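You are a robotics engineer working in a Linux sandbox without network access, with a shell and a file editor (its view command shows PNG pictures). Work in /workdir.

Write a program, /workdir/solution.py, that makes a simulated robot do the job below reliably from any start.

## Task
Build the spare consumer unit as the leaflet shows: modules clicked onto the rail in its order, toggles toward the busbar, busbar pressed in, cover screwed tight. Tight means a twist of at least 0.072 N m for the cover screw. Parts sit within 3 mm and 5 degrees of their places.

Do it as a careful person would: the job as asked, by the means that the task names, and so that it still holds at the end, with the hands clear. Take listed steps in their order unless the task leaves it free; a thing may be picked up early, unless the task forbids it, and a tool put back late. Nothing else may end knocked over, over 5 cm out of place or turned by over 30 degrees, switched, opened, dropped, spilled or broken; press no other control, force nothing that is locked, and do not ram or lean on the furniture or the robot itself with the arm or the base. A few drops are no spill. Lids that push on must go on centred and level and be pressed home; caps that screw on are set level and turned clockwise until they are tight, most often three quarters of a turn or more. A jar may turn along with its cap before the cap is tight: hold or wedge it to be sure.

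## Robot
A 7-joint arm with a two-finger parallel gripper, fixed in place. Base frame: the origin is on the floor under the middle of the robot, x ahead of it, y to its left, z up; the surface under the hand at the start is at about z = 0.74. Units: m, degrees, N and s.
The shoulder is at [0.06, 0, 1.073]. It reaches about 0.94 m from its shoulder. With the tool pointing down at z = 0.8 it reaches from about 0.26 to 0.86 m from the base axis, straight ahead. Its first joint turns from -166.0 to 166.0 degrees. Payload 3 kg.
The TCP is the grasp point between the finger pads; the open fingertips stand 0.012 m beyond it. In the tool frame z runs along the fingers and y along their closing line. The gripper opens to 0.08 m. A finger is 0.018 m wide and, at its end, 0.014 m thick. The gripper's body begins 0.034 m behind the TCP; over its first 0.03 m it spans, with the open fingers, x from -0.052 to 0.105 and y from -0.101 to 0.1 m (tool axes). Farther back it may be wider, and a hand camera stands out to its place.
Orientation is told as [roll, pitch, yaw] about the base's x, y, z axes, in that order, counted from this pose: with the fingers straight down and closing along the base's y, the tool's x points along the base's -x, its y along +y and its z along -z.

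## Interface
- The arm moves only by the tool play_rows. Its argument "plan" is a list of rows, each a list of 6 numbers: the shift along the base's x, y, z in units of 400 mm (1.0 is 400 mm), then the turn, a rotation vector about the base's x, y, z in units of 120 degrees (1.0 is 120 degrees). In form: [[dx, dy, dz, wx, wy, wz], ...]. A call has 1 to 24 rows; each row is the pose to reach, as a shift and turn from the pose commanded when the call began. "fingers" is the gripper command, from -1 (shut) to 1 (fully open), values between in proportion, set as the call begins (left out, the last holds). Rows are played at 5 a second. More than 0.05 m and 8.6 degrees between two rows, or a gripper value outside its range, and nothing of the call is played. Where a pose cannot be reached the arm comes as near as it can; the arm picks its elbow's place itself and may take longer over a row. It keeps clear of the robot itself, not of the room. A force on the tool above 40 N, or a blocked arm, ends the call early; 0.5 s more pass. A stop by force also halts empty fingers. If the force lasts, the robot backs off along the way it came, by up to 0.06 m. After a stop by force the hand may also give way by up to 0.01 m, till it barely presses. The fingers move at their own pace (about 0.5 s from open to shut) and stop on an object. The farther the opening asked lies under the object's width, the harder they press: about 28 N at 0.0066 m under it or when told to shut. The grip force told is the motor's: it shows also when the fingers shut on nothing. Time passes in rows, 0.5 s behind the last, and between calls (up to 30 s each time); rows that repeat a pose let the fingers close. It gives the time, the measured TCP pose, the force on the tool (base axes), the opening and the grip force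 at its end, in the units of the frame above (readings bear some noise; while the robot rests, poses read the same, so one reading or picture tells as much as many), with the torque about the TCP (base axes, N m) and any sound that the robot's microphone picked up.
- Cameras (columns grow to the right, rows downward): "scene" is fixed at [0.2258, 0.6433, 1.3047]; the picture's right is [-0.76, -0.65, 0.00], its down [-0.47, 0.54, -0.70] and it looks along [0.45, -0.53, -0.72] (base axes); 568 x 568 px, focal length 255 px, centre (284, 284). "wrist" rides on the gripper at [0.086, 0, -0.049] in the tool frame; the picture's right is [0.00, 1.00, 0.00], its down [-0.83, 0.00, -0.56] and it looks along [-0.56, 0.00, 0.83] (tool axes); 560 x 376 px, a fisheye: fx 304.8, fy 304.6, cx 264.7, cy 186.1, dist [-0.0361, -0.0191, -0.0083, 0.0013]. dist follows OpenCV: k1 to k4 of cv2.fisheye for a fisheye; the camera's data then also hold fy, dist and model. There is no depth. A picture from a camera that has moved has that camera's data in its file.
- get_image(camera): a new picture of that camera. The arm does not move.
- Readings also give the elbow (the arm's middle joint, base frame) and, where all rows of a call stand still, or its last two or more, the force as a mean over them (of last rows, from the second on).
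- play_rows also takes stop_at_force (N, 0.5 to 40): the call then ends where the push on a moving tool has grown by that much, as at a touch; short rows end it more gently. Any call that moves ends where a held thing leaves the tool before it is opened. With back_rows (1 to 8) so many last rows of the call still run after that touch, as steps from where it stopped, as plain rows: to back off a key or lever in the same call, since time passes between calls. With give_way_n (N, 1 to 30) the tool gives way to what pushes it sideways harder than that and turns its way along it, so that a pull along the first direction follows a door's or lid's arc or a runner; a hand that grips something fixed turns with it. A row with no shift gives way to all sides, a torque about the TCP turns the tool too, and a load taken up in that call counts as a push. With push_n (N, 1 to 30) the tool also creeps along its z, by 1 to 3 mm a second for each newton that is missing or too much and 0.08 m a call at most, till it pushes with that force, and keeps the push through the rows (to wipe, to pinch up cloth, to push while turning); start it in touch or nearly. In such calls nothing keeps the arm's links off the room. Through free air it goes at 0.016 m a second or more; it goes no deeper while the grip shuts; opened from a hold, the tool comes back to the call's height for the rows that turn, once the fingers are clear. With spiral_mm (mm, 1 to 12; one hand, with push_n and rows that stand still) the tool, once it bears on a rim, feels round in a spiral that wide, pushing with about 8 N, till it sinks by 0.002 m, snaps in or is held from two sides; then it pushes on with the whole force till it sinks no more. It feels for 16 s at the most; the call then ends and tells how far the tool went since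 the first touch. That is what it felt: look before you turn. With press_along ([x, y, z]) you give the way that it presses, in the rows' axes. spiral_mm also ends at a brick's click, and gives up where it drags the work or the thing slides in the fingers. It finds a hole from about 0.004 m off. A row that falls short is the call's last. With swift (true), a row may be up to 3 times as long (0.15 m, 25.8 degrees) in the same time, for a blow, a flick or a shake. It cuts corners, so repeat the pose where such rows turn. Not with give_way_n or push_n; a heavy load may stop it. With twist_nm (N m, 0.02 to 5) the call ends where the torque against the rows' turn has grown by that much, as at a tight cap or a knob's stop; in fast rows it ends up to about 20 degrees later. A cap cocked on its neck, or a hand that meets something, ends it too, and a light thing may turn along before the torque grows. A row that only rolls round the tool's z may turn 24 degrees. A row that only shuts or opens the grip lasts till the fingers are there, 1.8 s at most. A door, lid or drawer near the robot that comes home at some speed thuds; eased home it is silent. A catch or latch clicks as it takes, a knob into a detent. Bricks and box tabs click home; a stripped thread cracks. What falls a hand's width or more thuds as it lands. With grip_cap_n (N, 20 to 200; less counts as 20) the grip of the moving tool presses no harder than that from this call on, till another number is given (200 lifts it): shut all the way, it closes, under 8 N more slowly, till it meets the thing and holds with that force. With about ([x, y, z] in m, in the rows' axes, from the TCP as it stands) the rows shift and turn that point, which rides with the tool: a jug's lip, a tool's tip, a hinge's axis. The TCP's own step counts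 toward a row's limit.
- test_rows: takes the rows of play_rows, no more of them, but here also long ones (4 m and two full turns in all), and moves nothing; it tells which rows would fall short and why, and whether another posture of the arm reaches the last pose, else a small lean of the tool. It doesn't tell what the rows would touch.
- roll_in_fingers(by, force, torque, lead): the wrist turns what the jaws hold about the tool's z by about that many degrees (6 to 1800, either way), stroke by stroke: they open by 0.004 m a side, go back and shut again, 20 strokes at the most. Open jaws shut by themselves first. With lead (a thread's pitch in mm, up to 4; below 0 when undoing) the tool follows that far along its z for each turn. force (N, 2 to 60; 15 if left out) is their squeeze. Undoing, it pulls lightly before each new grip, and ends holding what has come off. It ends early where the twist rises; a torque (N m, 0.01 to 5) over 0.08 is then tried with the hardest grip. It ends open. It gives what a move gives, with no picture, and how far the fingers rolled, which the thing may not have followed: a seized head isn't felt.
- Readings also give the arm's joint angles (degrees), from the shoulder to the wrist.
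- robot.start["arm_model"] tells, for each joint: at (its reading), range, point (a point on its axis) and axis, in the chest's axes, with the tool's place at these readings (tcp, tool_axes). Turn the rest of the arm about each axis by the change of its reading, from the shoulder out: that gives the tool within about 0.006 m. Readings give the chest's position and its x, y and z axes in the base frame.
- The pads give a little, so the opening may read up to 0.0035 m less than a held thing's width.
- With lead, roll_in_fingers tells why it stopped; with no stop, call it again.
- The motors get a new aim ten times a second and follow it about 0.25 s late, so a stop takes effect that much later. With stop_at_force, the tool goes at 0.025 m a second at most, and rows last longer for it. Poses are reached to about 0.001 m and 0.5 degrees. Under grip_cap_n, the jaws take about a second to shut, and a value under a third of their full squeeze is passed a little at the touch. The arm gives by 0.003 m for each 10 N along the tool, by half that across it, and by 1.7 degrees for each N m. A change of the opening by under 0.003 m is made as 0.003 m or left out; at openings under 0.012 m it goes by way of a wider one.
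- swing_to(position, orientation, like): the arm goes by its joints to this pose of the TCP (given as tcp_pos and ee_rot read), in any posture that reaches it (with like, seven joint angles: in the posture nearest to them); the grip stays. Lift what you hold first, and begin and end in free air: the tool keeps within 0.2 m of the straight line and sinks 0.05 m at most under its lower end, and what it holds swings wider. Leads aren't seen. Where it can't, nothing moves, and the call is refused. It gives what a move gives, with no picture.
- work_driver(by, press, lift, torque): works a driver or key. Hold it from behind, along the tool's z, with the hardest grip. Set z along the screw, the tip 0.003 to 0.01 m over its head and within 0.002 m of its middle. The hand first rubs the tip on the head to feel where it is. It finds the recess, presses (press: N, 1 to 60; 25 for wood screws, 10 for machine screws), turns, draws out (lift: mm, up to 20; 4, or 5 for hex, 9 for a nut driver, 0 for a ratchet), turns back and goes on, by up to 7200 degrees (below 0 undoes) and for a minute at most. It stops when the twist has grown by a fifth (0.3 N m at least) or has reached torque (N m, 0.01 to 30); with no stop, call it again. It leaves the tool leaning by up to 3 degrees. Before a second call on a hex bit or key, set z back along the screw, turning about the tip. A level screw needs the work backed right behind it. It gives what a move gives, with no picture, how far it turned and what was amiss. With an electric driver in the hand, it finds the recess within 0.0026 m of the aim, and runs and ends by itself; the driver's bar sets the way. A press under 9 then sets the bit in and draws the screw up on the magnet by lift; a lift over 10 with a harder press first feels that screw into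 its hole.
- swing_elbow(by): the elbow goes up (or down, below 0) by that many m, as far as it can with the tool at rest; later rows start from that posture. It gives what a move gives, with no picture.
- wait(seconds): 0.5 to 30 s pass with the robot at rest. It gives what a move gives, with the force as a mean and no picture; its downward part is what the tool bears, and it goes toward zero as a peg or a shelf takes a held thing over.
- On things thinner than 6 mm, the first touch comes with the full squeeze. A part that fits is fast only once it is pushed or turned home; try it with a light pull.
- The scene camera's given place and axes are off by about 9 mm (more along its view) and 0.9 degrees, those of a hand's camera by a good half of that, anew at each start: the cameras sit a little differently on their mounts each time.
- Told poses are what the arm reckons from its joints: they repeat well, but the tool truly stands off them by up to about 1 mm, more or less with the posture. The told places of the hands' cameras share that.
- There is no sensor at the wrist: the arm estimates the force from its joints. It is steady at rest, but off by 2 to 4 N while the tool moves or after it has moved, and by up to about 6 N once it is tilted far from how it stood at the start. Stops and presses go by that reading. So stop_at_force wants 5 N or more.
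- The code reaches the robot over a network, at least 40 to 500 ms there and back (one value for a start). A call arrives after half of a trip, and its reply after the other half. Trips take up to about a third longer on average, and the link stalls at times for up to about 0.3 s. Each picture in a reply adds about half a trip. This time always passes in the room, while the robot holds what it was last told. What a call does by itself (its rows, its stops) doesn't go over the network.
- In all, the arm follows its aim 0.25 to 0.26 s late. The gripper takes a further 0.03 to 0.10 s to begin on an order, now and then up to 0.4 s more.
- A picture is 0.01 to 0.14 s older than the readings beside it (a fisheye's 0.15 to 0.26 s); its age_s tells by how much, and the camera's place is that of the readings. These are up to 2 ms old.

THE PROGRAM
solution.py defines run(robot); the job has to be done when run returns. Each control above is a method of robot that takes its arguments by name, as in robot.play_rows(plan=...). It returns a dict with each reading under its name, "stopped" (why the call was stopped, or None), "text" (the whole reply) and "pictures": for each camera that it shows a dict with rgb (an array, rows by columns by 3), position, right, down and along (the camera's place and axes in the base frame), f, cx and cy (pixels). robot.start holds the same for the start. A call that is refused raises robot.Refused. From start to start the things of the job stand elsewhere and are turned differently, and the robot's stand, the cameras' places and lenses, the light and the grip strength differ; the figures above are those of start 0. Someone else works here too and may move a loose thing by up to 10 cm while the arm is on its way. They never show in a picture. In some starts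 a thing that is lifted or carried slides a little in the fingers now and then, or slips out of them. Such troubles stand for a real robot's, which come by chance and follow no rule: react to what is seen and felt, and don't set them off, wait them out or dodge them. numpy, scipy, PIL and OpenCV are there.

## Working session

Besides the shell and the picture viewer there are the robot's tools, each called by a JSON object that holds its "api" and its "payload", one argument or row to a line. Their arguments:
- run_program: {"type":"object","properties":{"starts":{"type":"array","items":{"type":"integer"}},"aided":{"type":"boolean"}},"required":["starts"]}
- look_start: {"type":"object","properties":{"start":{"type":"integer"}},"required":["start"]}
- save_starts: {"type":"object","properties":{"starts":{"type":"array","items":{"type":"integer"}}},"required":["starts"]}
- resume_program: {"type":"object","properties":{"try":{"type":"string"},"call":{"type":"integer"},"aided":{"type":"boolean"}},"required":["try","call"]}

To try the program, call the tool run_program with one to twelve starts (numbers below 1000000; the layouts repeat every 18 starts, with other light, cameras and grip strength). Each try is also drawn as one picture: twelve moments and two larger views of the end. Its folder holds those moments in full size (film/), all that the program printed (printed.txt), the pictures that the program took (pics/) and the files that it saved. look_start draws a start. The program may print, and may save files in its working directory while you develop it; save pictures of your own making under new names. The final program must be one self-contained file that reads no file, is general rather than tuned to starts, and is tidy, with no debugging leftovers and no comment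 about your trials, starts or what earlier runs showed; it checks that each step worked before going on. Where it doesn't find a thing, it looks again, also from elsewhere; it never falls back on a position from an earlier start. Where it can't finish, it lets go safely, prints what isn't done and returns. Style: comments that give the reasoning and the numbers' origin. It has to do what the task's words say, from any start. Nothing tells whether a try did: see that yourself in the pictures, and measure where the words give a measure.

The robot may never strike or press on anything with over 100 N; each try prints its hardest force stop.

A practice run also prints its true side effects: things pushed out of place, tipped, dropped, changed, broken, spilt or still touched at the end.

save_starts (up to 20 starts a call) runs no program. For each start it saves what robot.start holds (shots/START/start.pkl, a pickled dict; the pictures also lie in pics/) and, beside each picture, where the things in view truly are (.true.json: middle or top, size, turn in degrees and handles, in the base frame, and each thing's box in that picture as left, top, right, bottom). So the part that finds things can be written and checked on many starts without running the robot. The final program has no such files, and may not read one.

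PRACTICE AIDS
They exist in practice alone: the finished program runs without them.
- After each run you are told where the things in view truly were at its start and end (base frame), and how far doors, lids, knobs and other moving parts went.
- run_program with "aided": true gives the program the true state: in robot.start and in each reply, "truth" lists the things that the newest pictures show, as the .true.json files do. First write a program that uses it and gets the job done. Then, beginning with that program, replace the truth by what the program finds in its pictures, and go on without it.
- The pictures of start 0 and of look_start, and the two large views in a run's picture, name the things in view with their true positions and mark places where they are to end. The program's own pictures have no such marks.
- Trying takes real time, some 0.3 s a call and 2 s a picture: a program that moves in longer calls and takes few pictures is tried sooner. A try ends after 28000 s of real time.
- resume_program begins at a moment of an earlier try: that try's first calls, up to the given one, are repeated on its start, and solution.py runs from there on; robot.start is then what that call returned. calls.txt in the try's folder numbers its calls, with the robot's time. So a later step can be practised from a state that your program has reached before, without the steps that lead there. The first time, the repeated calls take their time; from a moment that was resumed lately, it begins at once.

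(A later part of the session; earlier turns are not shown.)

```bash
cd /workdir; cat src/d_find.py
```

```text
# ---------------------------------------------------------------------------- finding things

def blobs(mask, smallest):
    count, labels, stats, _ = cv2.connectedComponentsWithStats(np.uint8(mask))
    return [np.argwhere(labels == k)[:, ::-1] for k in range(1, count) if stats[k, 4] >= smallest]


def find_base(view):
    """The unit's base in one picture, or None. Its green and its blue terminal strip lie
    108 mm apart, which makes a guess of each such pair; the edges then decide."""
    board_top = 0.74 - BENCH  # the task gives the bench's height roughly
    spots = {paint: [view.on_level(b, board_top + 0.014).mean(0) for b in blobs(view.paints[paint] > 127, 25)]
             for paint in ("green", "blue")}
    best, best_share = None, 0.45
    for green, blue in itertools.product(spots["green"], spots["blue"]):
        if abs(np.linalg.norm(green - blue) - 0.108) > 0.025:
            continue
        for skew in (0, -5, 5):
            base = Thing("base", BASE, pose((*(green + blue)[:2] / 2, board_top))
                         @ turn(Z, bearing(green - blue) - 90 + skew) @ shift(x=-0.056))
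            slide(base, [view], (), grid(0.021, 0.0015))
            share = fit([base], [view], reaches=(5, 4, 3, 2, 1.5), give=LEVEL)
            if share > best_share and view.sees(carry(base.pose, BASE.edges)).mean() > 0.6:
                best, best_share = base, share
    return best


def colour_match(thing, views, others):
    """How well the pictures show the thing's paints. Each paint counts alike, so that a
    small toggle of the wrong colour spoils the match."""
    found = {}
    for view in views:
        points, paints = view.faces(thing, others)
        for paint in set(paints) & set(view.paints):
            pixels = view.project(points[paints == paint])
            found.setdefault(paint, []).extend(view.paint(paint, pixels))
    means = [np.mean(values) for values in found.values()]
    return float(np.exp(np.log(np.add(means, 0.01)).mean())) if means else 0.0


def best_views(thing, views, others, count):
    """The views that show the most of the thing, from nearest."""
    def worth(view):
        seen = view.sees(carry(thing.pose, thing.shape.skin[::5]), others).mean()
        return seen ** 2 / np.linalg.norm(view.pose[:3, 3] - thing.middle) ** 2
    return sorted(views, key=worth, reverse=True)[:count]


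def lowered(shape, rotation):
    """The shape, turned so, as it rests on level ground with its middle over the origin."""
    x, y, _ = carry(rotation, shape.middle)
    return shift(-x, -y, -carry(rotation, shape.edges)[:, 2].min()) @ rotation


def ground_under(point, frame):
    """The height of the board or of the bench at a point, in the board frame."""
    local = carry(inverse(frame), point)
    return np.where((local[..., :2] > BOARD.low[:2]).all(-1) & (local[..., :2] < BOARD.high[:2]).all(-1), 0.0, BENCH)


def level_cells(area, cell):
    return np.stack(np.meshgrid(np.arange(*area[:2], cell), np.arange(*area[2:], cell), [0.0], indexing="ij"), -1)[:, :, 0]


class Plan:
    """The pictures thrown onto level planes over a part of the board frame. On the plane
    of a thing's top face all of them agree about its paint; elsewhere they smear."""

    def __init__(self, views, frame, area, cell, hiders=()):
        self.views, self.frame, self.cell, self.hiders = views, frame, cell, hiders
        self.cells = level_cells(area, cell)
        self.cells[..., 2] = ground_under(carry(frame, self.cells), frame)
        self.sights = {}

    def level(self, paint, height):
        if height not in self.sights:
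            points = carry(self.frame, self.cells.reshape(-1, 3) + height * Z)
            self.sights[height] = []
            for view in self.views:
                steepness = unit(view.pose[:3, 3] - points)[:, 2]
                seen = np.flatnonzero(view.sees(points, self.hiders))
                self.sights[height].append((view, np.int32(seen), np.float32(view.project(points[seen])),
                                            np.float16(steepness[seen] ** 4)))
        total, weights = np.zeros((2, self.cells[..., 0].size), np.float32)
        for view, seen, pixels, weight in self.sights[height]:
            total[seen] += weight * view.paint(paint, pixels)
            weights[seen] += weight
        return (total / (weights + 0.05)).reshape(self.cells.shape[:2])

    def guesses(self, shape, rest, taken, count):
        """The likeliest poses for a shape that rests so: where its top faces are filled
        with their paints and the rim around them is not."""
        spots = grid(shape.radius + 3 * self.cell, self.cell)
        size = int(np.sqrt(len(spots)))
        eye = Z * 20.0  # far enough for the rays to be parallel
        rays = unit(spots - eye)
        depth = shape.depth(carry(inverse(rest), eye), rays @ rest[:3, :3])
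        tops = eye + rays * (np.minimum(depth, 21)[:, None] + 0.05 * MM)
        paints = shape.paint_at(carry(inverse(rest), tops))
        heights = np.round(tops[:, 2] / (4 * self.cell)) * 4 * self.cell
        layers = []
        for paint, height in sorted(set(zip(paints, heights))):
            face = np.float32((paints == paint) & (heights == height)).reshape(size, size)
            if paint in self.views[0].paints and face.sum() > 3:
                rim = cv2.dilate(face, np.ones((5, 5))) * (paints != paint).reshape(size, size)
                layers.append(((face / face.sum() - 0.7 * rim / max(rim.sum(), 1)), np.sqrt(face.sum()),
                               self.level(paint, height)))
        yaws = np.arange(0, 360, 10)
        merit = np.zeros((len(yaws), *self.cells.shape[:2]), np.float32)
        for k, yaw in enumerate(yaws):
            spin = cv2.getRotationMatrix2D((size // 2, size // 2), float(yaw), 1)
            for kernel, weight, level in layers:
                merit[k] += weight * cv2.filter2D(level, -1, cv2.warpAffine(kernel, spin, (size, size)),
                                                  borderType=cv2.BORDER_CONSTANT)
        merit /= sum(weight for _, weight, _ in layers)
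        merit[:, taken] = -1
        found = []
        for _ in range(count):
            k, i, j = np.unravel_index(merit.argmax(), merit.shape)
            found.append((merit[k, i, j], self.frame @ pose(self.cells[i, j]) @ turn(Z, yaws[k]) @ rest))
            near = np.linalg.norm(self.cells - self.cells[i, j], axis=2) < 0.6 * shape.radius
            merit[(np.abs(wrap(yaws - yaws[k])) <= 40)[:, None, None] & near] = -1
        return found


def soak(thing, views, others):
    """Moves a thing until its faces lie within the patches of their paints. That is
    coarser than fitting edges, but draws it in from much further off."""
    probes = np.diag([0.0005] * 3 + [0.01] * 3)
    for _ in range(2):
        parts = []
        for view in views:
            points, paints = view.faces(thing, others)
            parts += [(view, view.distances(paint), carry(inverse(thing.pose), points[paints == paint][::3]))
                      for paint in set(paints) & set(view.paints)]
        if not parts:
            return

        def misses(step):
            where = nudged(thing.pose, step, thing.middle)
            return np.concatenate([v.sample(far, v.project(carry(where, p))) for v, far, p in parts])

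        for _ in range(6):
            miss = misses(np.zeros(6))
            slope = np.stack([misses(p) - misses(-p) for p in probes], 1) / 2
            weighted = slope.T / (1 + miss / 3)
            step = np.linalg.solve(weighted @ slope + 0.05 * np.eye(6), -weighted @ miss)
            thing.pose = nudged(thing.pose, 1.5 * probes @ step, thing.middle)


def measure(thing, views, others, frame):
    """Fits a thing that is about in place. It is taken to lie flat on the ground unless
    another pose fits clearly better. Gives a merit: 0.3 to 0.8 for a true fit."""
    views = best_views(thing, views, others, 5)
    reaches = (6, 4, 3, 2, 1.5)
    if thing.shape.round:
        thing.pose = unrolled(thing.pose)
    local = inverse(frame) @ thing.pose
    spot = pose((*carry(local, thing.shape.middle)[:2], ground_under(thing.middle, frame)))

    def weigh(trial, give):
        share = fit([trial], views, others, reaches, give)
        points = carry(trial.pose, trial.shape.skin)
        sunk = carry(inverse(frame), points)[:, 2] - ground_under(points, frame) < -3 * MM
        return share * colour_match(trial, views, others) * (sunk.mean() < 0.02)

    merit = weigh(thing, FREE if len(views) > 1 else RESTING)  # one view doesn't tell the distance
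    for rotation in thing.shape.rests:
        spin = local[:3, :3] @ rotation[:3, :3].T
        if spin[2, 2] > 0.94:
            flat = thing.placed(frame @ spot @ turn(Z, bearing(spin[:, 0])) @ lowered(thing.shape, rotation))
            flat_merit = weigh(flat, RESTING)
            points = carry(flat.pose, flat.shape.skin)
            nothing_to_lean_on = np.ptp(ground_under(points, frame)) == 0 and all(
                o.distance(points[points[:, 2] > points[:, 2].min() + 2 * MM]).min() > 1.5 * MM
                for o in others if np.linalg.norm(o.middle - flat.middle) < o.shape.radius + flat.shape.radius)
            if flat_merit > (0.6 if nothing_to_lean_on else 0.9) * merit:
                thing.pose, merit = flat.pose, flat_merit
    return merit


def overlap(thing, others):
    """Whether a thing would reach more than about 3 mm into any of the others."""
    def enters(a, b):
        core = a.shape.skin[::3] - 2 * MM * a.shape.normals[::3]
        return b.distance(carry(a.pose, core)).min() < -1.5 * MM

    return any(np.linalg.norm(o.middle - thing.middle) < o.shape.radius + thing.shape.radius
               and (enters(thing, o) or enters(o, thing)) for o in others)


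def rolled_fits(thing, views, others, frame):
    """(merit, pose) of fits that begin with the thing rolled about its length, as it may lean."""
    length = thing.pose[:3, np.argmax(thing.shape.high - thing.shape.low)]
    for roll in np.radians(range(0, 360, 45)):
        trial = thing.placed(nudged(thing.pose, np.r_[0, 0, 0, roll * length], thing.middle))
        soak(trial, best_views(trial, views, others, 5), others)
        yield measure(trial, views, others, frame) * (not overlap(trial, others)), trial.pose


def find(thing, plan, others):
    """The best fit of a thing among a plan's guesses: (merit, pose)."""
    taken = Relief(others, plan.frame).under(plan.cells) > 20 * MM
    guesses = [g for rotation in thing.shape.rests
               for g in plan.guesses(thing.shape, lowered(thing.shape, rotation), taken, 8)]
    guesses = [thing.placed(where) for _, where in sorted(guesses, key=lambda g: -g[0])]
    raised = [o for o in others if o.shape is not BOARD]
    guesses = list(itertools.islice((g for g in guesses if not overlap(g, raised)), 6))
    fits = [(0.0, None)]
    for guess in guesses:
        trial = guess.placed(guess.pose)
        slide(trial, best_views(trial, plan.views, others, 4), others, grid(0.008, 0.001))
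        fits.append((measure(trial, plan.views, others, plan.frame) * (not overlap(trial, others)), trial.pose))
    if max(merit for merit, _ in fits) < 0.4:
        fits += [found for guess in guesses[:3] for found in rolled_fits(guess, plan.views, others, plan.frame)]
    return max(fits, key=lambda f: f[0])


def find_leaflet(views, others, frame):
    """The leaflet leans back on its stand behind the board; the hand has to keep off it."""
    best = (0.0, None)
    views = best_views(Thing("leaflet", LEAFLET, frame @ shift(x=0.15) @ LEAFLET.rests[0]), views, others, 4)
    shifts = grid(1, 1 / 15, 0.04 * frame[:3, 0], 0.045 * frame[:3, 1])
    for yaw, y in itertools.product(range(-8, 9, 4), (-0.09, 0, 0.09)):
        leaflet = Thing("leaflet", LEAFLET, frame @ shift(0.145, y, BENCH) @ turn(Z, yaw) @ LEAFLET.rests[0])
        slide(leaflet, views, others, shifts)
        share = fit([leaflet], views, others, (10, 6, 4, 2, 1.5), RESTING)
        best = max(best, (share * colour_match(leaflet, views, others), leaflet.pose), key=lambda f: f[0])
    return best


def find_specks(views, things, ground, area):
    """Spots where a screw may lie, the likeliest first: small hollows in the pictures' tone."""
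    cells = level_cells(area, 1.5 * MM)
    cells[..., 2] = ground.under(cells) + 4 * MM
    points, on_cover = carry(ground.frame, cells), cells[..., 2] > COVER_TOP
    total, weights = np.zeros((2, *cells.shape[:2]), np.float32)
    for view in views:
        seen = view.sees(points.reshape(-1, 3), things).reshape(total.shape)
        seen, pixels = cv2.erode(np.uint8(seen), disc(3)) > 0, view.project(points)
        tone = np.where(on_cover, *(view.sample(view.tone(on_white), pixels) for on_white in (True, False)))
        tone = cv2.GaussianBlur(tone, (0, 0), 0.8)
        filled = cv2.dilate(np.where(seen, tone, np.float32(-9)), disc(11))
        filled = cv2.erode(np.where(seen, filled, np.float32(9)), disc(11))
        toward = view.pose[:3, 3] - points
        weight = seen * (0.25 * toward[..., 2] / (toward ** 2).sum(-1)) ** 2
        total += weight * np.sqrt(view.paint("steel", pixels) * np.clip((filled - tone) / 0.2, 0, 1))
        weights += weight
    merit = cv2.GaussianBlur((total / (weights + 0.15)) ** 2, (0, 0), 1.5)
    specks = []
    while merit.max() > 0.25 and len(specks) < 8:
        specks.append(points[np.unravel_index(merit.argmax(), merit.shape)])
        merit[np.linalg.norm(points - specks[-1], axis=2) < 0.015] = 0
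    return specks


class Patch:
    """What stands out from the ground in one picture, round a point where a screw may lie."""

    SIZE = 120  # pixels

    def __init__(self, view, point, grounds, others, on_white):
        self.view, self.corner = view, np.round(view.project(point)) - self.SIZE // 2
        pixels = np.stack(np.meshgrid(*[np.arange(self.SIZE)] * 2), -1) + self.corner
        eye, rays = view.pose[:3, 3], view.rays(pixels).reshape(-1, 3)
        to_bench = (grounds[0].pose[2, 3] + BENCH - eye[2]) / np.minimum(rays[:, 2], -0.05)
        ranges = np.minimum.reduce([to_bench] + [ground.depth(eye, rays) for ground in grounds])
        bare = view.sees(eye + rays * (ranges[:, None] - MM), others).reshape(self.SIZE, -1)
        self.ranges, self.bare = np.float32(ranges).reshape(bare.shape), cv2.erode(np.uint8(bare), disc(5)) > 0
        # Bare: the ground shows there. Open: that ground isn't a step in front of the point.
        self.open = self.bare & (self.ranges > np.linalg.norm(point - eye) - 4 * MM)
        self.useful = self.open[48:72, 48:72].mean() > 0.4
        tone = view.sample(view.tone(on_white), pixels)
        hollow = cv2.morphologyEx(tone, cv2.MORPH_CLOSE, disc(31)) - tone
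        if on_white:  # a head may be as bright as the cover, but not as smooth
            rough = cv2.morphologyEx(tone, cv2.MORPH_GRADIENT, disc(3))
            hollow = np.maximum(hollow, cv2.erode(cv2.morphologyEx(2 * rough, cv2.MORPH_CLOSE, disc(9)), disc(3)))
        self.marks = np.clip((hollow - 0.03) / 0.15, 0, 1) * self.bare

    def silhouette(self, points, behind=np.inf):
        """The screw with its rings at these points, where it is nearer than what is behind it,
        as blurred as the picture is."""
        rings = points.reshape(4, -1, 3)
        shank = np.linspace(rings[2], rings[3], 5)
        pieces = np.array([rings[:2]] + [shank[k:k + 2] for k in range(4)]).reshape(5, -1, 3)
        ranges = np.linalg.norm(pieces - self.view.pose[:3, 3], axis=2).min(1)
        corners = np.int32((3 * (self.view.project(pieces) - self.corner) + 1) * 16)
        fine, near = np.zeros((3 * self.SIZE,) * 2, np.uint8), np.zeros((self.SIZE,) * 2, np.float32)
        for k in np.argsort(-ranges):
            hull = cv2.convexHull(corners[k])
            cv2.fillConvexPoly(fine, hull, 255, shift=4)
            cv2.fillConvexPoly(near, hull // 3, float(ranges[k]), shift=4)
        shown = cv2.resize(fine, near.shape, interpolation=cv2.INTER_AREA) * (cv2.dilate(near, disc(3)) < behind)
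        return cv2.GaussianBlur(shown / np.float32(255), (0, 0), 1.2)

    def match(self, points):
        """The correlation of that silhouette with the picture."""
        shown = self.silhouette(points, self.ranges)
        near = (cv2.dilate(np.uint8(shown > 0.01), disc(5)) > 0) & self.bare
        a, b = (m[near] - m[near].mean() for m in (shown, self.marks)) if near.any() else np.zeros((2, 1))
        return a @ b / np.sqrt((a @ a) * (b @ b + 0.02 * len(b)) + 1e-9)

    def support(self, points, shifts):
        """How much of the silhouette, and how little of its rim, is marked after each shift."""
        inside = self.silhouette(points)
        kernel = (inside - 0.5 * (cv2.dilate(inside, disc(7)) - inside))[20:-20, 20:-20]
        return self.view.sample(cv2.filter2D(self.marks - np.float32(0.35) * self.open, -1, kernel), shifts)


class CloseUps:
    """A few pictures from near of a point where a screw may lie. A screw's edges are lost
    among its glints, so its silhouette is matched to what stands out from the ground."""

    def __init__(self, point, grounds, others):
        self.grounds, self.others, self.patches, self.frame = grounds, others, [], grounds[0].pose
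        self.relief = Relief(grounds, self.frame)
        level = self.relief.under(carry(inverse(self.frame), point))
        self.point, self.on_cover = np.r_[point[:2], max(point[2], self.frame[2, 3] + level + 3 * MM)], level > COVER_TOP

    def add(self, view):
        """Takes a view in if it shows the point; tells whether it does."""
        patch = Patch(view, self.point, self.grounds, self.others, self.on_cover)
        self.patches += [patch] * bool(patch.useful)
        return patch.useful

    def merit(self, where, first=0):
        """The mean match, less for a screw that would float or be sunk by over 1 mm outside a hole."""
        points, off = carry(where, SCREW_RINGS), 0
        if (self.on_cover or where[2, 2] > 0.999) and any(
                np.linalg.norm(np.cross(hole - where[:3, 3], where[:3, 2])) < 4 * MM for hole in self.relief.holes):
            points[:, 2] = np.maximum(points[:, 2], self.frame[2, 3] + self.relief.under(carry(inverse(self.frame), points)))
        else:
            off = min(points[:, 2].min() - self.frame[2, 3] - BENCH, *(g.distance(points).min() for g in self.grounds))
        return float(np.mean([patch.match(points) for patch in self.patches[first:]])) - 0.03 * max(0, abs(off) / MM - 1)

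    def guess(self, rotations, heights):
        """The best of the rotations, with the screw's middle near the point at one of the heights."""
        spots = (self.point * (1, 1, 0) + grid(0.013, 0.0007) + np.outer(heights, Z)[:, None]).reshape(-1, 3)
        shifts = [patch.view.project(spots) - patch.corner for patch in self.patches]
        best = (-np.inf, None)
        for rotation in rotations:
            centred = rotation @ pose(-SCREW.middle)
            points = carry(centred, SCREW_RINGS) + self.point
            total = sum(patch.support(points, pixels) for patch, pixels in zip(self.patches, shifts))
            best = max(best, (total.max(), pose(spots[total.argmax()]) @ centred), key=lambda b: b[0])
        return best[1]

    def polish(self, where, free, first=0):
        """Moves a pose in those of its six ways that are free: (merit, pose)."""
        ways = np.diag([MM] * 3 + [0.1] * 3)[list(free)]

        def moved(x):
            return nudged(where, x @ ways, carry(where, SCREW.middle))

        result = minimize(lambda x: -self.merit(moved(x), first), np.zeros(len(ways)), method="Nelder-Mead",
                          options=dict(initial_simplex=np.eye(len(ways) + 1, len(ways), -1), xatol=0.05, fatol=0.002))
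        return -result.fun, moved(result.x)

    def screw(self):
        """(merit, pose) of a screw that lies flat, stands on its head, leans on a step, or stands
        or leans in a hole. A true one has a merit over 0.7. Its x axis is level."""
        levels = self.frame[2, 3] + np.unique(self.relief.under(carry(inverse(self.frame), self.point) + grid(0.014, 0.002)))
        yaws = [turn(Z, yaw) for yaw in range(0, 360, 12)]
        lying = carry(lowered(SCREW, SCREW.rests[0]), SCREW.middle)[2]
        fits = [self.polish(self.guess([yaw @ SCREW.rests[0] for yaw in yaws], levels + lying), (0, 1, 5))]
        # The rarer poses have to match clearly better.
        rare = [self.polish(self.guess([turn(X, 180)], levels - SCREW.middle[2]), (0, 1))]
        for tilts in ((20, 40, 60), (105, 125, 150)) if len(levels) > 1 else ():  # head up, tip up
            leaning = [yaw @ turn(X, tilt) for yaw in yaws[::2] for tilt in tilts]
            rare.append(self.polish(self.guess(leaning, levels[0] + np.arange(4, 16, 1.5) * MM), range(6)))
        for hole in self.relief.holes:
            if np.linalg.norm(hole - self.point) < 0.025:
                # In the block it hangs by its head. In the cover it may stand at any depth.
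                for height in (8.5, 14) if self.on_cover else (4,):
                    fits.append(self.polish(pose(hole + height * MM * Z, self.frame[:3, :3]), range(2 + self.on_cover)))
                if self.on_cover:
                    leaning = [pose(hole) @ yaw @ turn(X, tilt) @ shift(z=0.014) for yaw in yaws for tilt in (15, 30, 45)]
                    rare.append(self.polish(max(leaning, key=self.merit), range(6)))
        merit, where = max(fits + [(merit - 0.04, where) for merit, where in rare], key=lambda f: f[0])
        return merit, unrolled(where) if where[2, 2] < 0.99 else where
```

```bash
cd /workdir; cat src/f_bench.py
```

```text
# ---------------------------------------------------------------------------- the bench

# The leaflet's row from right to left, which is also the order of its steps: name, units
# of width, and the paints of nose and toggle.
ROW = [("main switch", 2, "white", "red"), ("safety switch", 2, "grey", "black"),
       ("green breaker", 1, "green", "black"), ("red breaker", 1, "red", "black"),
       *[("blue breaker", 1, "blue", "black")] * 2, *[("yellow breaker", 1, "yellow", "black")] * 2,
       ("blank module", 1, "black", None)]

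# Views that cover the board and the bench beside it, from sides that see between the
# modules: x and y of the target, distance, heading and dip.
SURVEY = [(-0.08, -0.36, 0.3, 0, 80), (-0.1, -0.18, 0.3, 0, 85), (-0.12, 0, 0.28, 0, 85),
          (-0.1, 0.16, 0.28, 0, 85), (-0.04, 0.3, 0.3, 0, 80), (-0.02, 0.38, 0.3, 40, 70),
          (0.03, 0.27, 0.27, 90, 65), (-0.16, 0.05, 0.25, 90, 70), (-0.16, -0.2, 0.25, -70, 70),
          (0.1, -0.3, 0.25, -70, 80), (0.16, -0.07, 0.35, 0, 50)]


class Bench:
    """What is known of the things on the bench, and the looking that finds it out."""

    def __init__(self, arm):
        self.arm, self.mount = arm, Mount()
        picture = arm.robot.start["pictures"]["wrist"]
        self.camera = inverse(arm.pose) @ View(picture, arm.pose, arm.opening, self.mount).told
        self.base, self.board = Thing("base", BASE), Thing("board", BOARD)
        self.leaflet = Thing("leaflet", LEAFLET)
        self.modules, edge = [], -5.5 * PITCH
        for name, units, nose, toggle in ROW:
            shape = module_shape(units, nose, toggle)
            self.modules.append(Part(name, shape, shift(0, edge + units * PITCH / 2, SEAT), module_grips(shape)))
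            edge += units * PITCH
        self.busbar = Part("busbar", BUSBAR, shift(-0.0355, PITCH / 2, 0.0418), busbar_grips(), spins=(0, 180))
        self.cover = Part("cover", COVER, shift(z=POST_TOP - 0.0337), cover_grips())
        # A screw is let go with its tip 5 mm into the cover.
        self.screws = [Part("cover screw", SCREW, shift(0, side * POST_Y, PLATE + 0.013), screw_grips(), range(0, 360, 15))
                       for side in BOTH]
        self.driver = Part("screwdriver", DRIVER, pose(CORNER + 0.012 * Y) @ turn(X, -57), driver_grips(), (0, 180))
        # Large and coloured things first: each that is found rules out guesses for the rest.
        self.loose = [self.cover, self.driver, *self.modules[2:8], *self.modules[:2], self.modules[8], self.busbar]
        self.held, self.in_hand = None, None

    def things(self, *but):
        """All that has a known place outside the hand."""
        return [t for t in (self.base, self.board, self.leaflet, *self.loose, *self.screws)
                if t.pose is not None and t is not self.held and t not in but]

    @property
    def frame(self):
        return self.board.pose if self.board.pose is not None else self.base.pose

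    @property
    def heading(self):
        return bearing(self.frame[:3, 0])

    @property
    def grounds(self):
        """What a screw may lie on, besides the bench."""
        return [self.board] + [self.cover] * self.cover.mounted

    def at(self, x=0.0, y=0.0, z=0.0):
        """A point of the board frame."""
        return carry(self.frame, (x, y, z))

    def cloud(self):
        """Points on all that rides on the tool."""
        load = [carry(self.in_hand, self.held.shape.skin[::2])] if self.held else []
        return np.vstack([HAND, fingers(self.arm.opening), *load])

    def travel(self, goal, spare=0.0):
        """Goes to a pose by the lowest route that is clear and within reach. Low, because
        a thing that slips from the fingers should not fall far."""
        arm = self.arm
        if self.frame is None:
            return arm.move(*arm.route(goal, 0), step=0.045)
        relief, cloud = Relief(self.things(), self.frame), self.cloud()
        # What has not been found yet may stand as high as a module on its end.
        lowest = 0.12 if any(part.pose is None for part in self.loose) else 0.06
        # Only a goal near the gap in the last joint's range may be reached from either side.
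        ways = (False, True)[:1 + (abs(arm.joints.roll_for(goal) - arm.joints.limits[6].mean()) > 150)]
        if abs(arm.reply["joint angles"][2]) > 50:  # the elbow has swung out
            arm.lift_elbow()
        heights = self.frame[2, 3] + lowest + np.array([0, 3, 6, 9, 13, 18, 25]) / 100
        for drawn_in, other_way, height in itertools.product((False, True), ways, heights):
            route = arm.route(goal, height, other_way, drawn_in)
            across = [route[0]] + [m for a, b in zip(route, route[1:-1]) for m in arm.line(a, b, 0.02)]
            if relief.clearance(across, cloud, 8).min() > 0.012 + spare and arm.reaches(route):
                return arm.move(*route, step=0.03 if self.held else 0.045)
        raise NoWay("the arm has no clear way there")

    def snap(self):
        picture = self.arm.listen(self.arm.robot.get_image(camera="wrist"))["pictures"]["wrist"]
        return View(picture, self.arm.pose, self.arm.opening, self.mount)

    def tool_to_see(self, target, distance, yaw, dip):
        """The tool's pose from which the camera looks at the target along a heading,
        dipped by so many degrees under the horizontal."""
        own_dip = np.degrees(np.arcsin(self.camera[2, 2]))
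        tool = tool_pose((0, 0, 0), yaw, dip - own_dip)
        camera = tool @ self.camera
        return pose(target - distance * camera[:3, 2] - camera[:3, 3]) @ tool

    def look(self, target, distance, yaw, dip, unhidden=False):
        """A picture from as near to the asked side as the arm has room and reaches with ease,
        and if so asked, from where nothing hides the target."""
        wishes = sorted(itertools.product((0, -15, 15, -30, 30, -50, 50, -75, 75, -110, 110, -145, 145),
                                          (0, -8, -16, -24, -32), (0, 30, 70)),
                        key=lambda w: abs(w[0]) + 2 * abs(w[1]) + w[2])
        tools = np.array([self.tool_to_see(target, distance + far * MM, yaw + a, max(40, dip + b))
                          for a, b, far in wishes])
        if self.frame is None:
            ease = self.arm.joints.solve(tools)[1]
        else:
            relief = Relief(self.things(), self.frame)
            ease = np.where(relief.clearance(tools, self.cloud(), 15) > 0.015,
                            arm_ease(self.arm.joints, relief, tools), -1)
        if unhidden:
            sight = Relief(self.things(*self.screws), self.frame).clearance(
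                tools @ self.camera, np.outer(np.arange(0.02, distance - 0.012, 0.003), Z), 4)
            ease = np.where(sight > 0, ease, np.minimum(ease, 2))
        for _ in range(4):
            best = np.argmax(np.minimum(ease, 10))
            if ease[best] < 2:
                break
            try:
                self.travel(tools[best])
                return self.snap()
            except NoWay:
                ease[[abs(a - wishes[best][0]) < 25 for a, _, _ in wishes]] = -1
        raise NoWay("the arm has no room to look")

    def find_board(self):
        """Looks down from high up, first where the hand stands and then further round."""
        ahead = bearing(self.arm.pose[:3, 3])
        for swing in (0, 35, -35, -70, 70, -105, 105):
            azimuth = np.clip(ahead + swing, -120, 120)
            base = find_base(self.look(carry(turn(Z, azimuth), (0.6, 0, 0.75)), 0.42, azimuth, 72))
            if base:
                self.base.pose = base.pose
                return
        raise Trouble("the unit's base is nowhere to be seen")

    def calibrate(self):
        """The base is fixed, so views of it from all round tell both where it is and how
        the camera sits: turning the hand shows the offset across the tool, tilting it the
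        offset along the tool. Each view differs little enough from the last to be matched."""
        sightings = []
        for yaw, dip, distance in ((0, 80, 0.27), (0, 48, 0.24), (45, 66, 0.24), (90, 56, 0.22),
                                   (100, 88, 0.24), (150, 80, 0.25), (-60, 60, 0.24)):
            view = self.look(self.at(z=0.02), distance, self.heading + yaw, dip)
            # First the base alone is laid into the new picture; its edges found there
            # are then within the joint fit's reach.
            seen = self.base.placed(self.frame)
            slide(seen, [view], (), grid(0.012, 0.001, *view.pose[:3, :2].T))
            fit([seen], [view], reaches=(5, 4, 3, 2, 1.5))
            sightings.append((view, inverse(view.pose) @ seen.pose))
            self._solve_mount(sightings)
        views = [view for view, _ in sightings]
        if fit([self.base], views, reaches=(2, 1.5, 1.5), give=LEVEL, mount=self.mount) < 0.5:
            raise Trouble("the pictures of the base don't agree")
        # The base's lit faces tell how the camera renders white.
        whites = np.vstack([view.sample(view.rgb, view.project(points[paints == "white"]))
                            for view in views for points, paints in [view.faces(self.base, ())]])
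        whites = whites[whites.max(1) < 248]
        self.mount.white = np.median(whites / whites[:, 1:2], 0) * np.percentile(whites[:, 1], 80)
        return views

    def _solve_mount(self, sightings):
        corners = np.array(list(itertools.product(*zip(BASE.low, BASE.high))))

        def misses(x):
            self.mount.error = x[:6]
            self.base.pose = pose(x[6:9]) @ turn(Z, x[9])
            apart = [carry(view.pose @ seen, corners) - carry(self.frame, corners) for view, seen in sightings]
            return np.r_[np.ravel(apart) / MM, x[:6] / MOUNT_SPREAD]

        start = np.r_[self.mount.error, self.frame[:3, 3], self.heading]
        misses(least_squares(misses, start, loss="soft_l1", x_scale="jac").x)

    def survey(self):
        return [self.look(self.at(x, y), distance, self.heading + yaw, dip) for x, y, distance, yaw, dip in SURVEY]

    def get_to_know(self):
        """Finds the board, calibrates the camera and finds all that lies about."""
        self.board.pose = None
        self.find_board()
        close = self.calibrate()
        self.board.pose = self.base.pose
        views = self.survey()
        # The long board fixes the heading better than the base alone can.
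        fit([self.base, self.board], close + views, reaches=(5, 4, 3, 2, 1.5, 1.5), give=LEVEL, mount=self.mount)
        self.leaflet.pose = find_leaflet(views, self.things(self.leaflet), self.frame)[1]
        self.seek(views, (-0.28, 0.2, -0.52, 0.52))
        self.seek_screws(views + close, (-0.24, 0.16, -0.52, 0.52), self.screws)

    def align(self, view):
        """The base slides when it is pushed with 12 N, and the arm's reckoning is off by up to
        1 mm with its posture. So each part is aimed at the unit as its last picture shows it."""
        shown = self.cover if self.cover.mounted else self.base
        others = self.things(shown) + ([self.held.placed(view.tool @ self.in_hand)] if self.held else [])
        for reach in (0, 0.015, 0.11):
            trial = shown.placed(shown.pose)
            slide(trial, [view], others, grid(reach, max(MM, reach / 50)))
            if fit([trial], [view], others, (4, 3, 2, 1.5), RESTING) > 0.5:
                break
        else:
            raise Trouble("the unit isn't where it was")
        moved = trial.pose @ inverse(shown.pose)
        for thing in self.things():
            if thing is self.base or getattr(thing, "mounted", False):
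                thing.pose = moved @ thing.pose

    def close_ups(self, point):
        return CloseUps(point, self.grounds, self.things(*self.grounds, *self.screws))

    def examine(self, point):
        """Looks from near at a point where a screw may lie: (merit, pose, views). Two views
        will do for one that clearly lies or stands; which way up a leaning one is takes more."""
        close, merit, where, views = self.close_ups(point), 0.0, None, []
        for yaw, dip in ((0, 82), (75, 62), (-75, 62), (130, 70)):
            with contextlib.suppress(NoWay):
                view = self.look(close.point, 0.14, bearing(point) + yaw, dip, unhidden=True)
                if close.add(view):
                    views.append(view)
                    merit, where = close.screw()
                    plain = abs(where[2, 2] - SCREW.rests[0][2, 2]) < 0.01 or abs(where[2, 2]) > 0.999
                    if merit < min(0.6, 0.25 + 0.15 * len(views)) or len(views) > 1 and merit > 0.75 and plain:
                        break
        return merit, where, views

    def seek_screws(self, views, area, screws):
        """Tries to find, by what these views show, those of the screws that have no known place."""
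        for speck in find_specks(views, self.things(), Relief(self.grounds, self.frame), area):
            missing = [screw for screw in screws if screw.pose is None]
            if missing and all(np.linalg.norm(s.middle - speck) > 0.015 for s in self.screws if s.pose is not None):
                merit, where, _ = self.examine(speck)
                if merit > missing[0].least_merit:
                    missing[0].pose = where

    def measure(self, part, views):
        """Measures a part anew that is about where it was; tells whether it is there."""
        if part.shape is SCREW:
            close = self.close_ups(part.middle)
            if not [close.add(view) for view in views][-1]:
                return True
            # The newest picture was taken in the posture that is to grip, and shares its error.
            merit, where = close.polish(close.screw()[1], (0, 1), first=-1)
            there = merit > 0.45
        else:
            trial, others = part.placed(part.pose), self.things(part)
            merit, where = measure(trial, views, others, self.frame), trial.pose
            if merit < 0.5 and not part.shape.round:  # from afar, one way of leaning looks much like another
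                fits = [(0.8 * merit, where) for merit, where in rolled_fits(part, views, others, self.frame)]
                merit, where = max([(merit, where), *fits], key=lambda f: f[0])
            there = merit > part.least_merit
        if there:
            part.pose = min(part.spun(where), key=lambda m: gap(m, part.pose)[1])
        return there

    def seek(self, views, area):
        """Tries to find in these views whatever has no known place."""
        plan = Plan(views, self.frame, area, 0.003)
        for part in self.loose:
            if part.pose is None:
                merit, where = find(part, plan, self.things())
                if merit > part.least_merit:
                    # The cover is to go on the way round that it lies.
                    backward = part is self.cover and where[:3, 0] @ self.frame[:3, 0] < 0
                    part.pose = where @ turn(Z, 180 * backward)

    def review(self, views, but=(), wanted=None):
        """Checks the loose things that the views show well; gives those that are gone. Small
        changes are taken for the fit's error, except in the one that is wanted."""
        gone = []
        for part in self.loose:
            if part.pose is None or part.mounted or part is self.held or part in but:
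                continue
            others = self.things(part)
            points = carry(part.pose, part.shape.skin[::3])
            if max(view.sees(points, others).mean() for view in views) > 0.7:
                trial = part.placed(part.pose)
                if measure(trial, views, others, self.frame) < part.least_merit:
                    gone.append(part)
                elif part is wanted or gap(trial.pose, part.pose)[0] > 2 * MM:
                    part.pose = trial.pose
        return gone

    def search(self, part, last_seen):
        """Looks for a part that isn't where it was: round that spot first, then everywhere."""
        part.pose = None
        x, y, _ = carry(inverse(self.frame), last_seen)
        for attempt in range(3):
            if attempt == 0:
                area = (x - 0.17, x + 0.17, y - 0.17, y + 0.17)
                views = [self.look(self.at(x + dx, y + dy), 0.28, self.heading + yaw, 78) for dx, dy, yaw in
                         ((-0.05, 0, 0), (0, -0.06, -60), (0.04, 0, 0), (0, 0.06, 70))]
            else:
                area = (-0.26, 0.3, -0.61, 0.61)
                views = self.survey() + [self.look(self.at(dx, 0.48 * side), 0.3, self.heading + 50 * side * attempt, 70)
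                                         for side in BOTH for dx in (-0.12, 0.08)]
            for other in self.review(views):
                other.pose = None
            self.seek(views, area)
            if part.shape is SCREW:
                self.seek_screws(views, area, [part])
            if part.pose is not None:
                return
        raise Trouble(f"the {part.name} is nowhere to be seen")

    def locate(self, part):
        """Makes sure of a part and its neighbours in fresh views, which it gives."""
        sought = []
        for _ in range(4):
            if part.pose is None:
                self.search(part, self.at())
            views = [self.look(part.middle, 0.23, bearing(part.middle), 72)]
            gone = self.review(views, sought, part)
            if part.shape is SCREW and not gone:
                merit, where, views = self.examine(part.middle)
                if merit > part.least_merit:
                    part.pose = where
                else:
                    gone = [part]
            if not gone:
                return views
            sought += gone
            for missed in gone:
                if missed.pose is not None:
                    self.search(missed, missed.middle)
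        raise Trouble(f"the things round the {part.name} are unclear")
```

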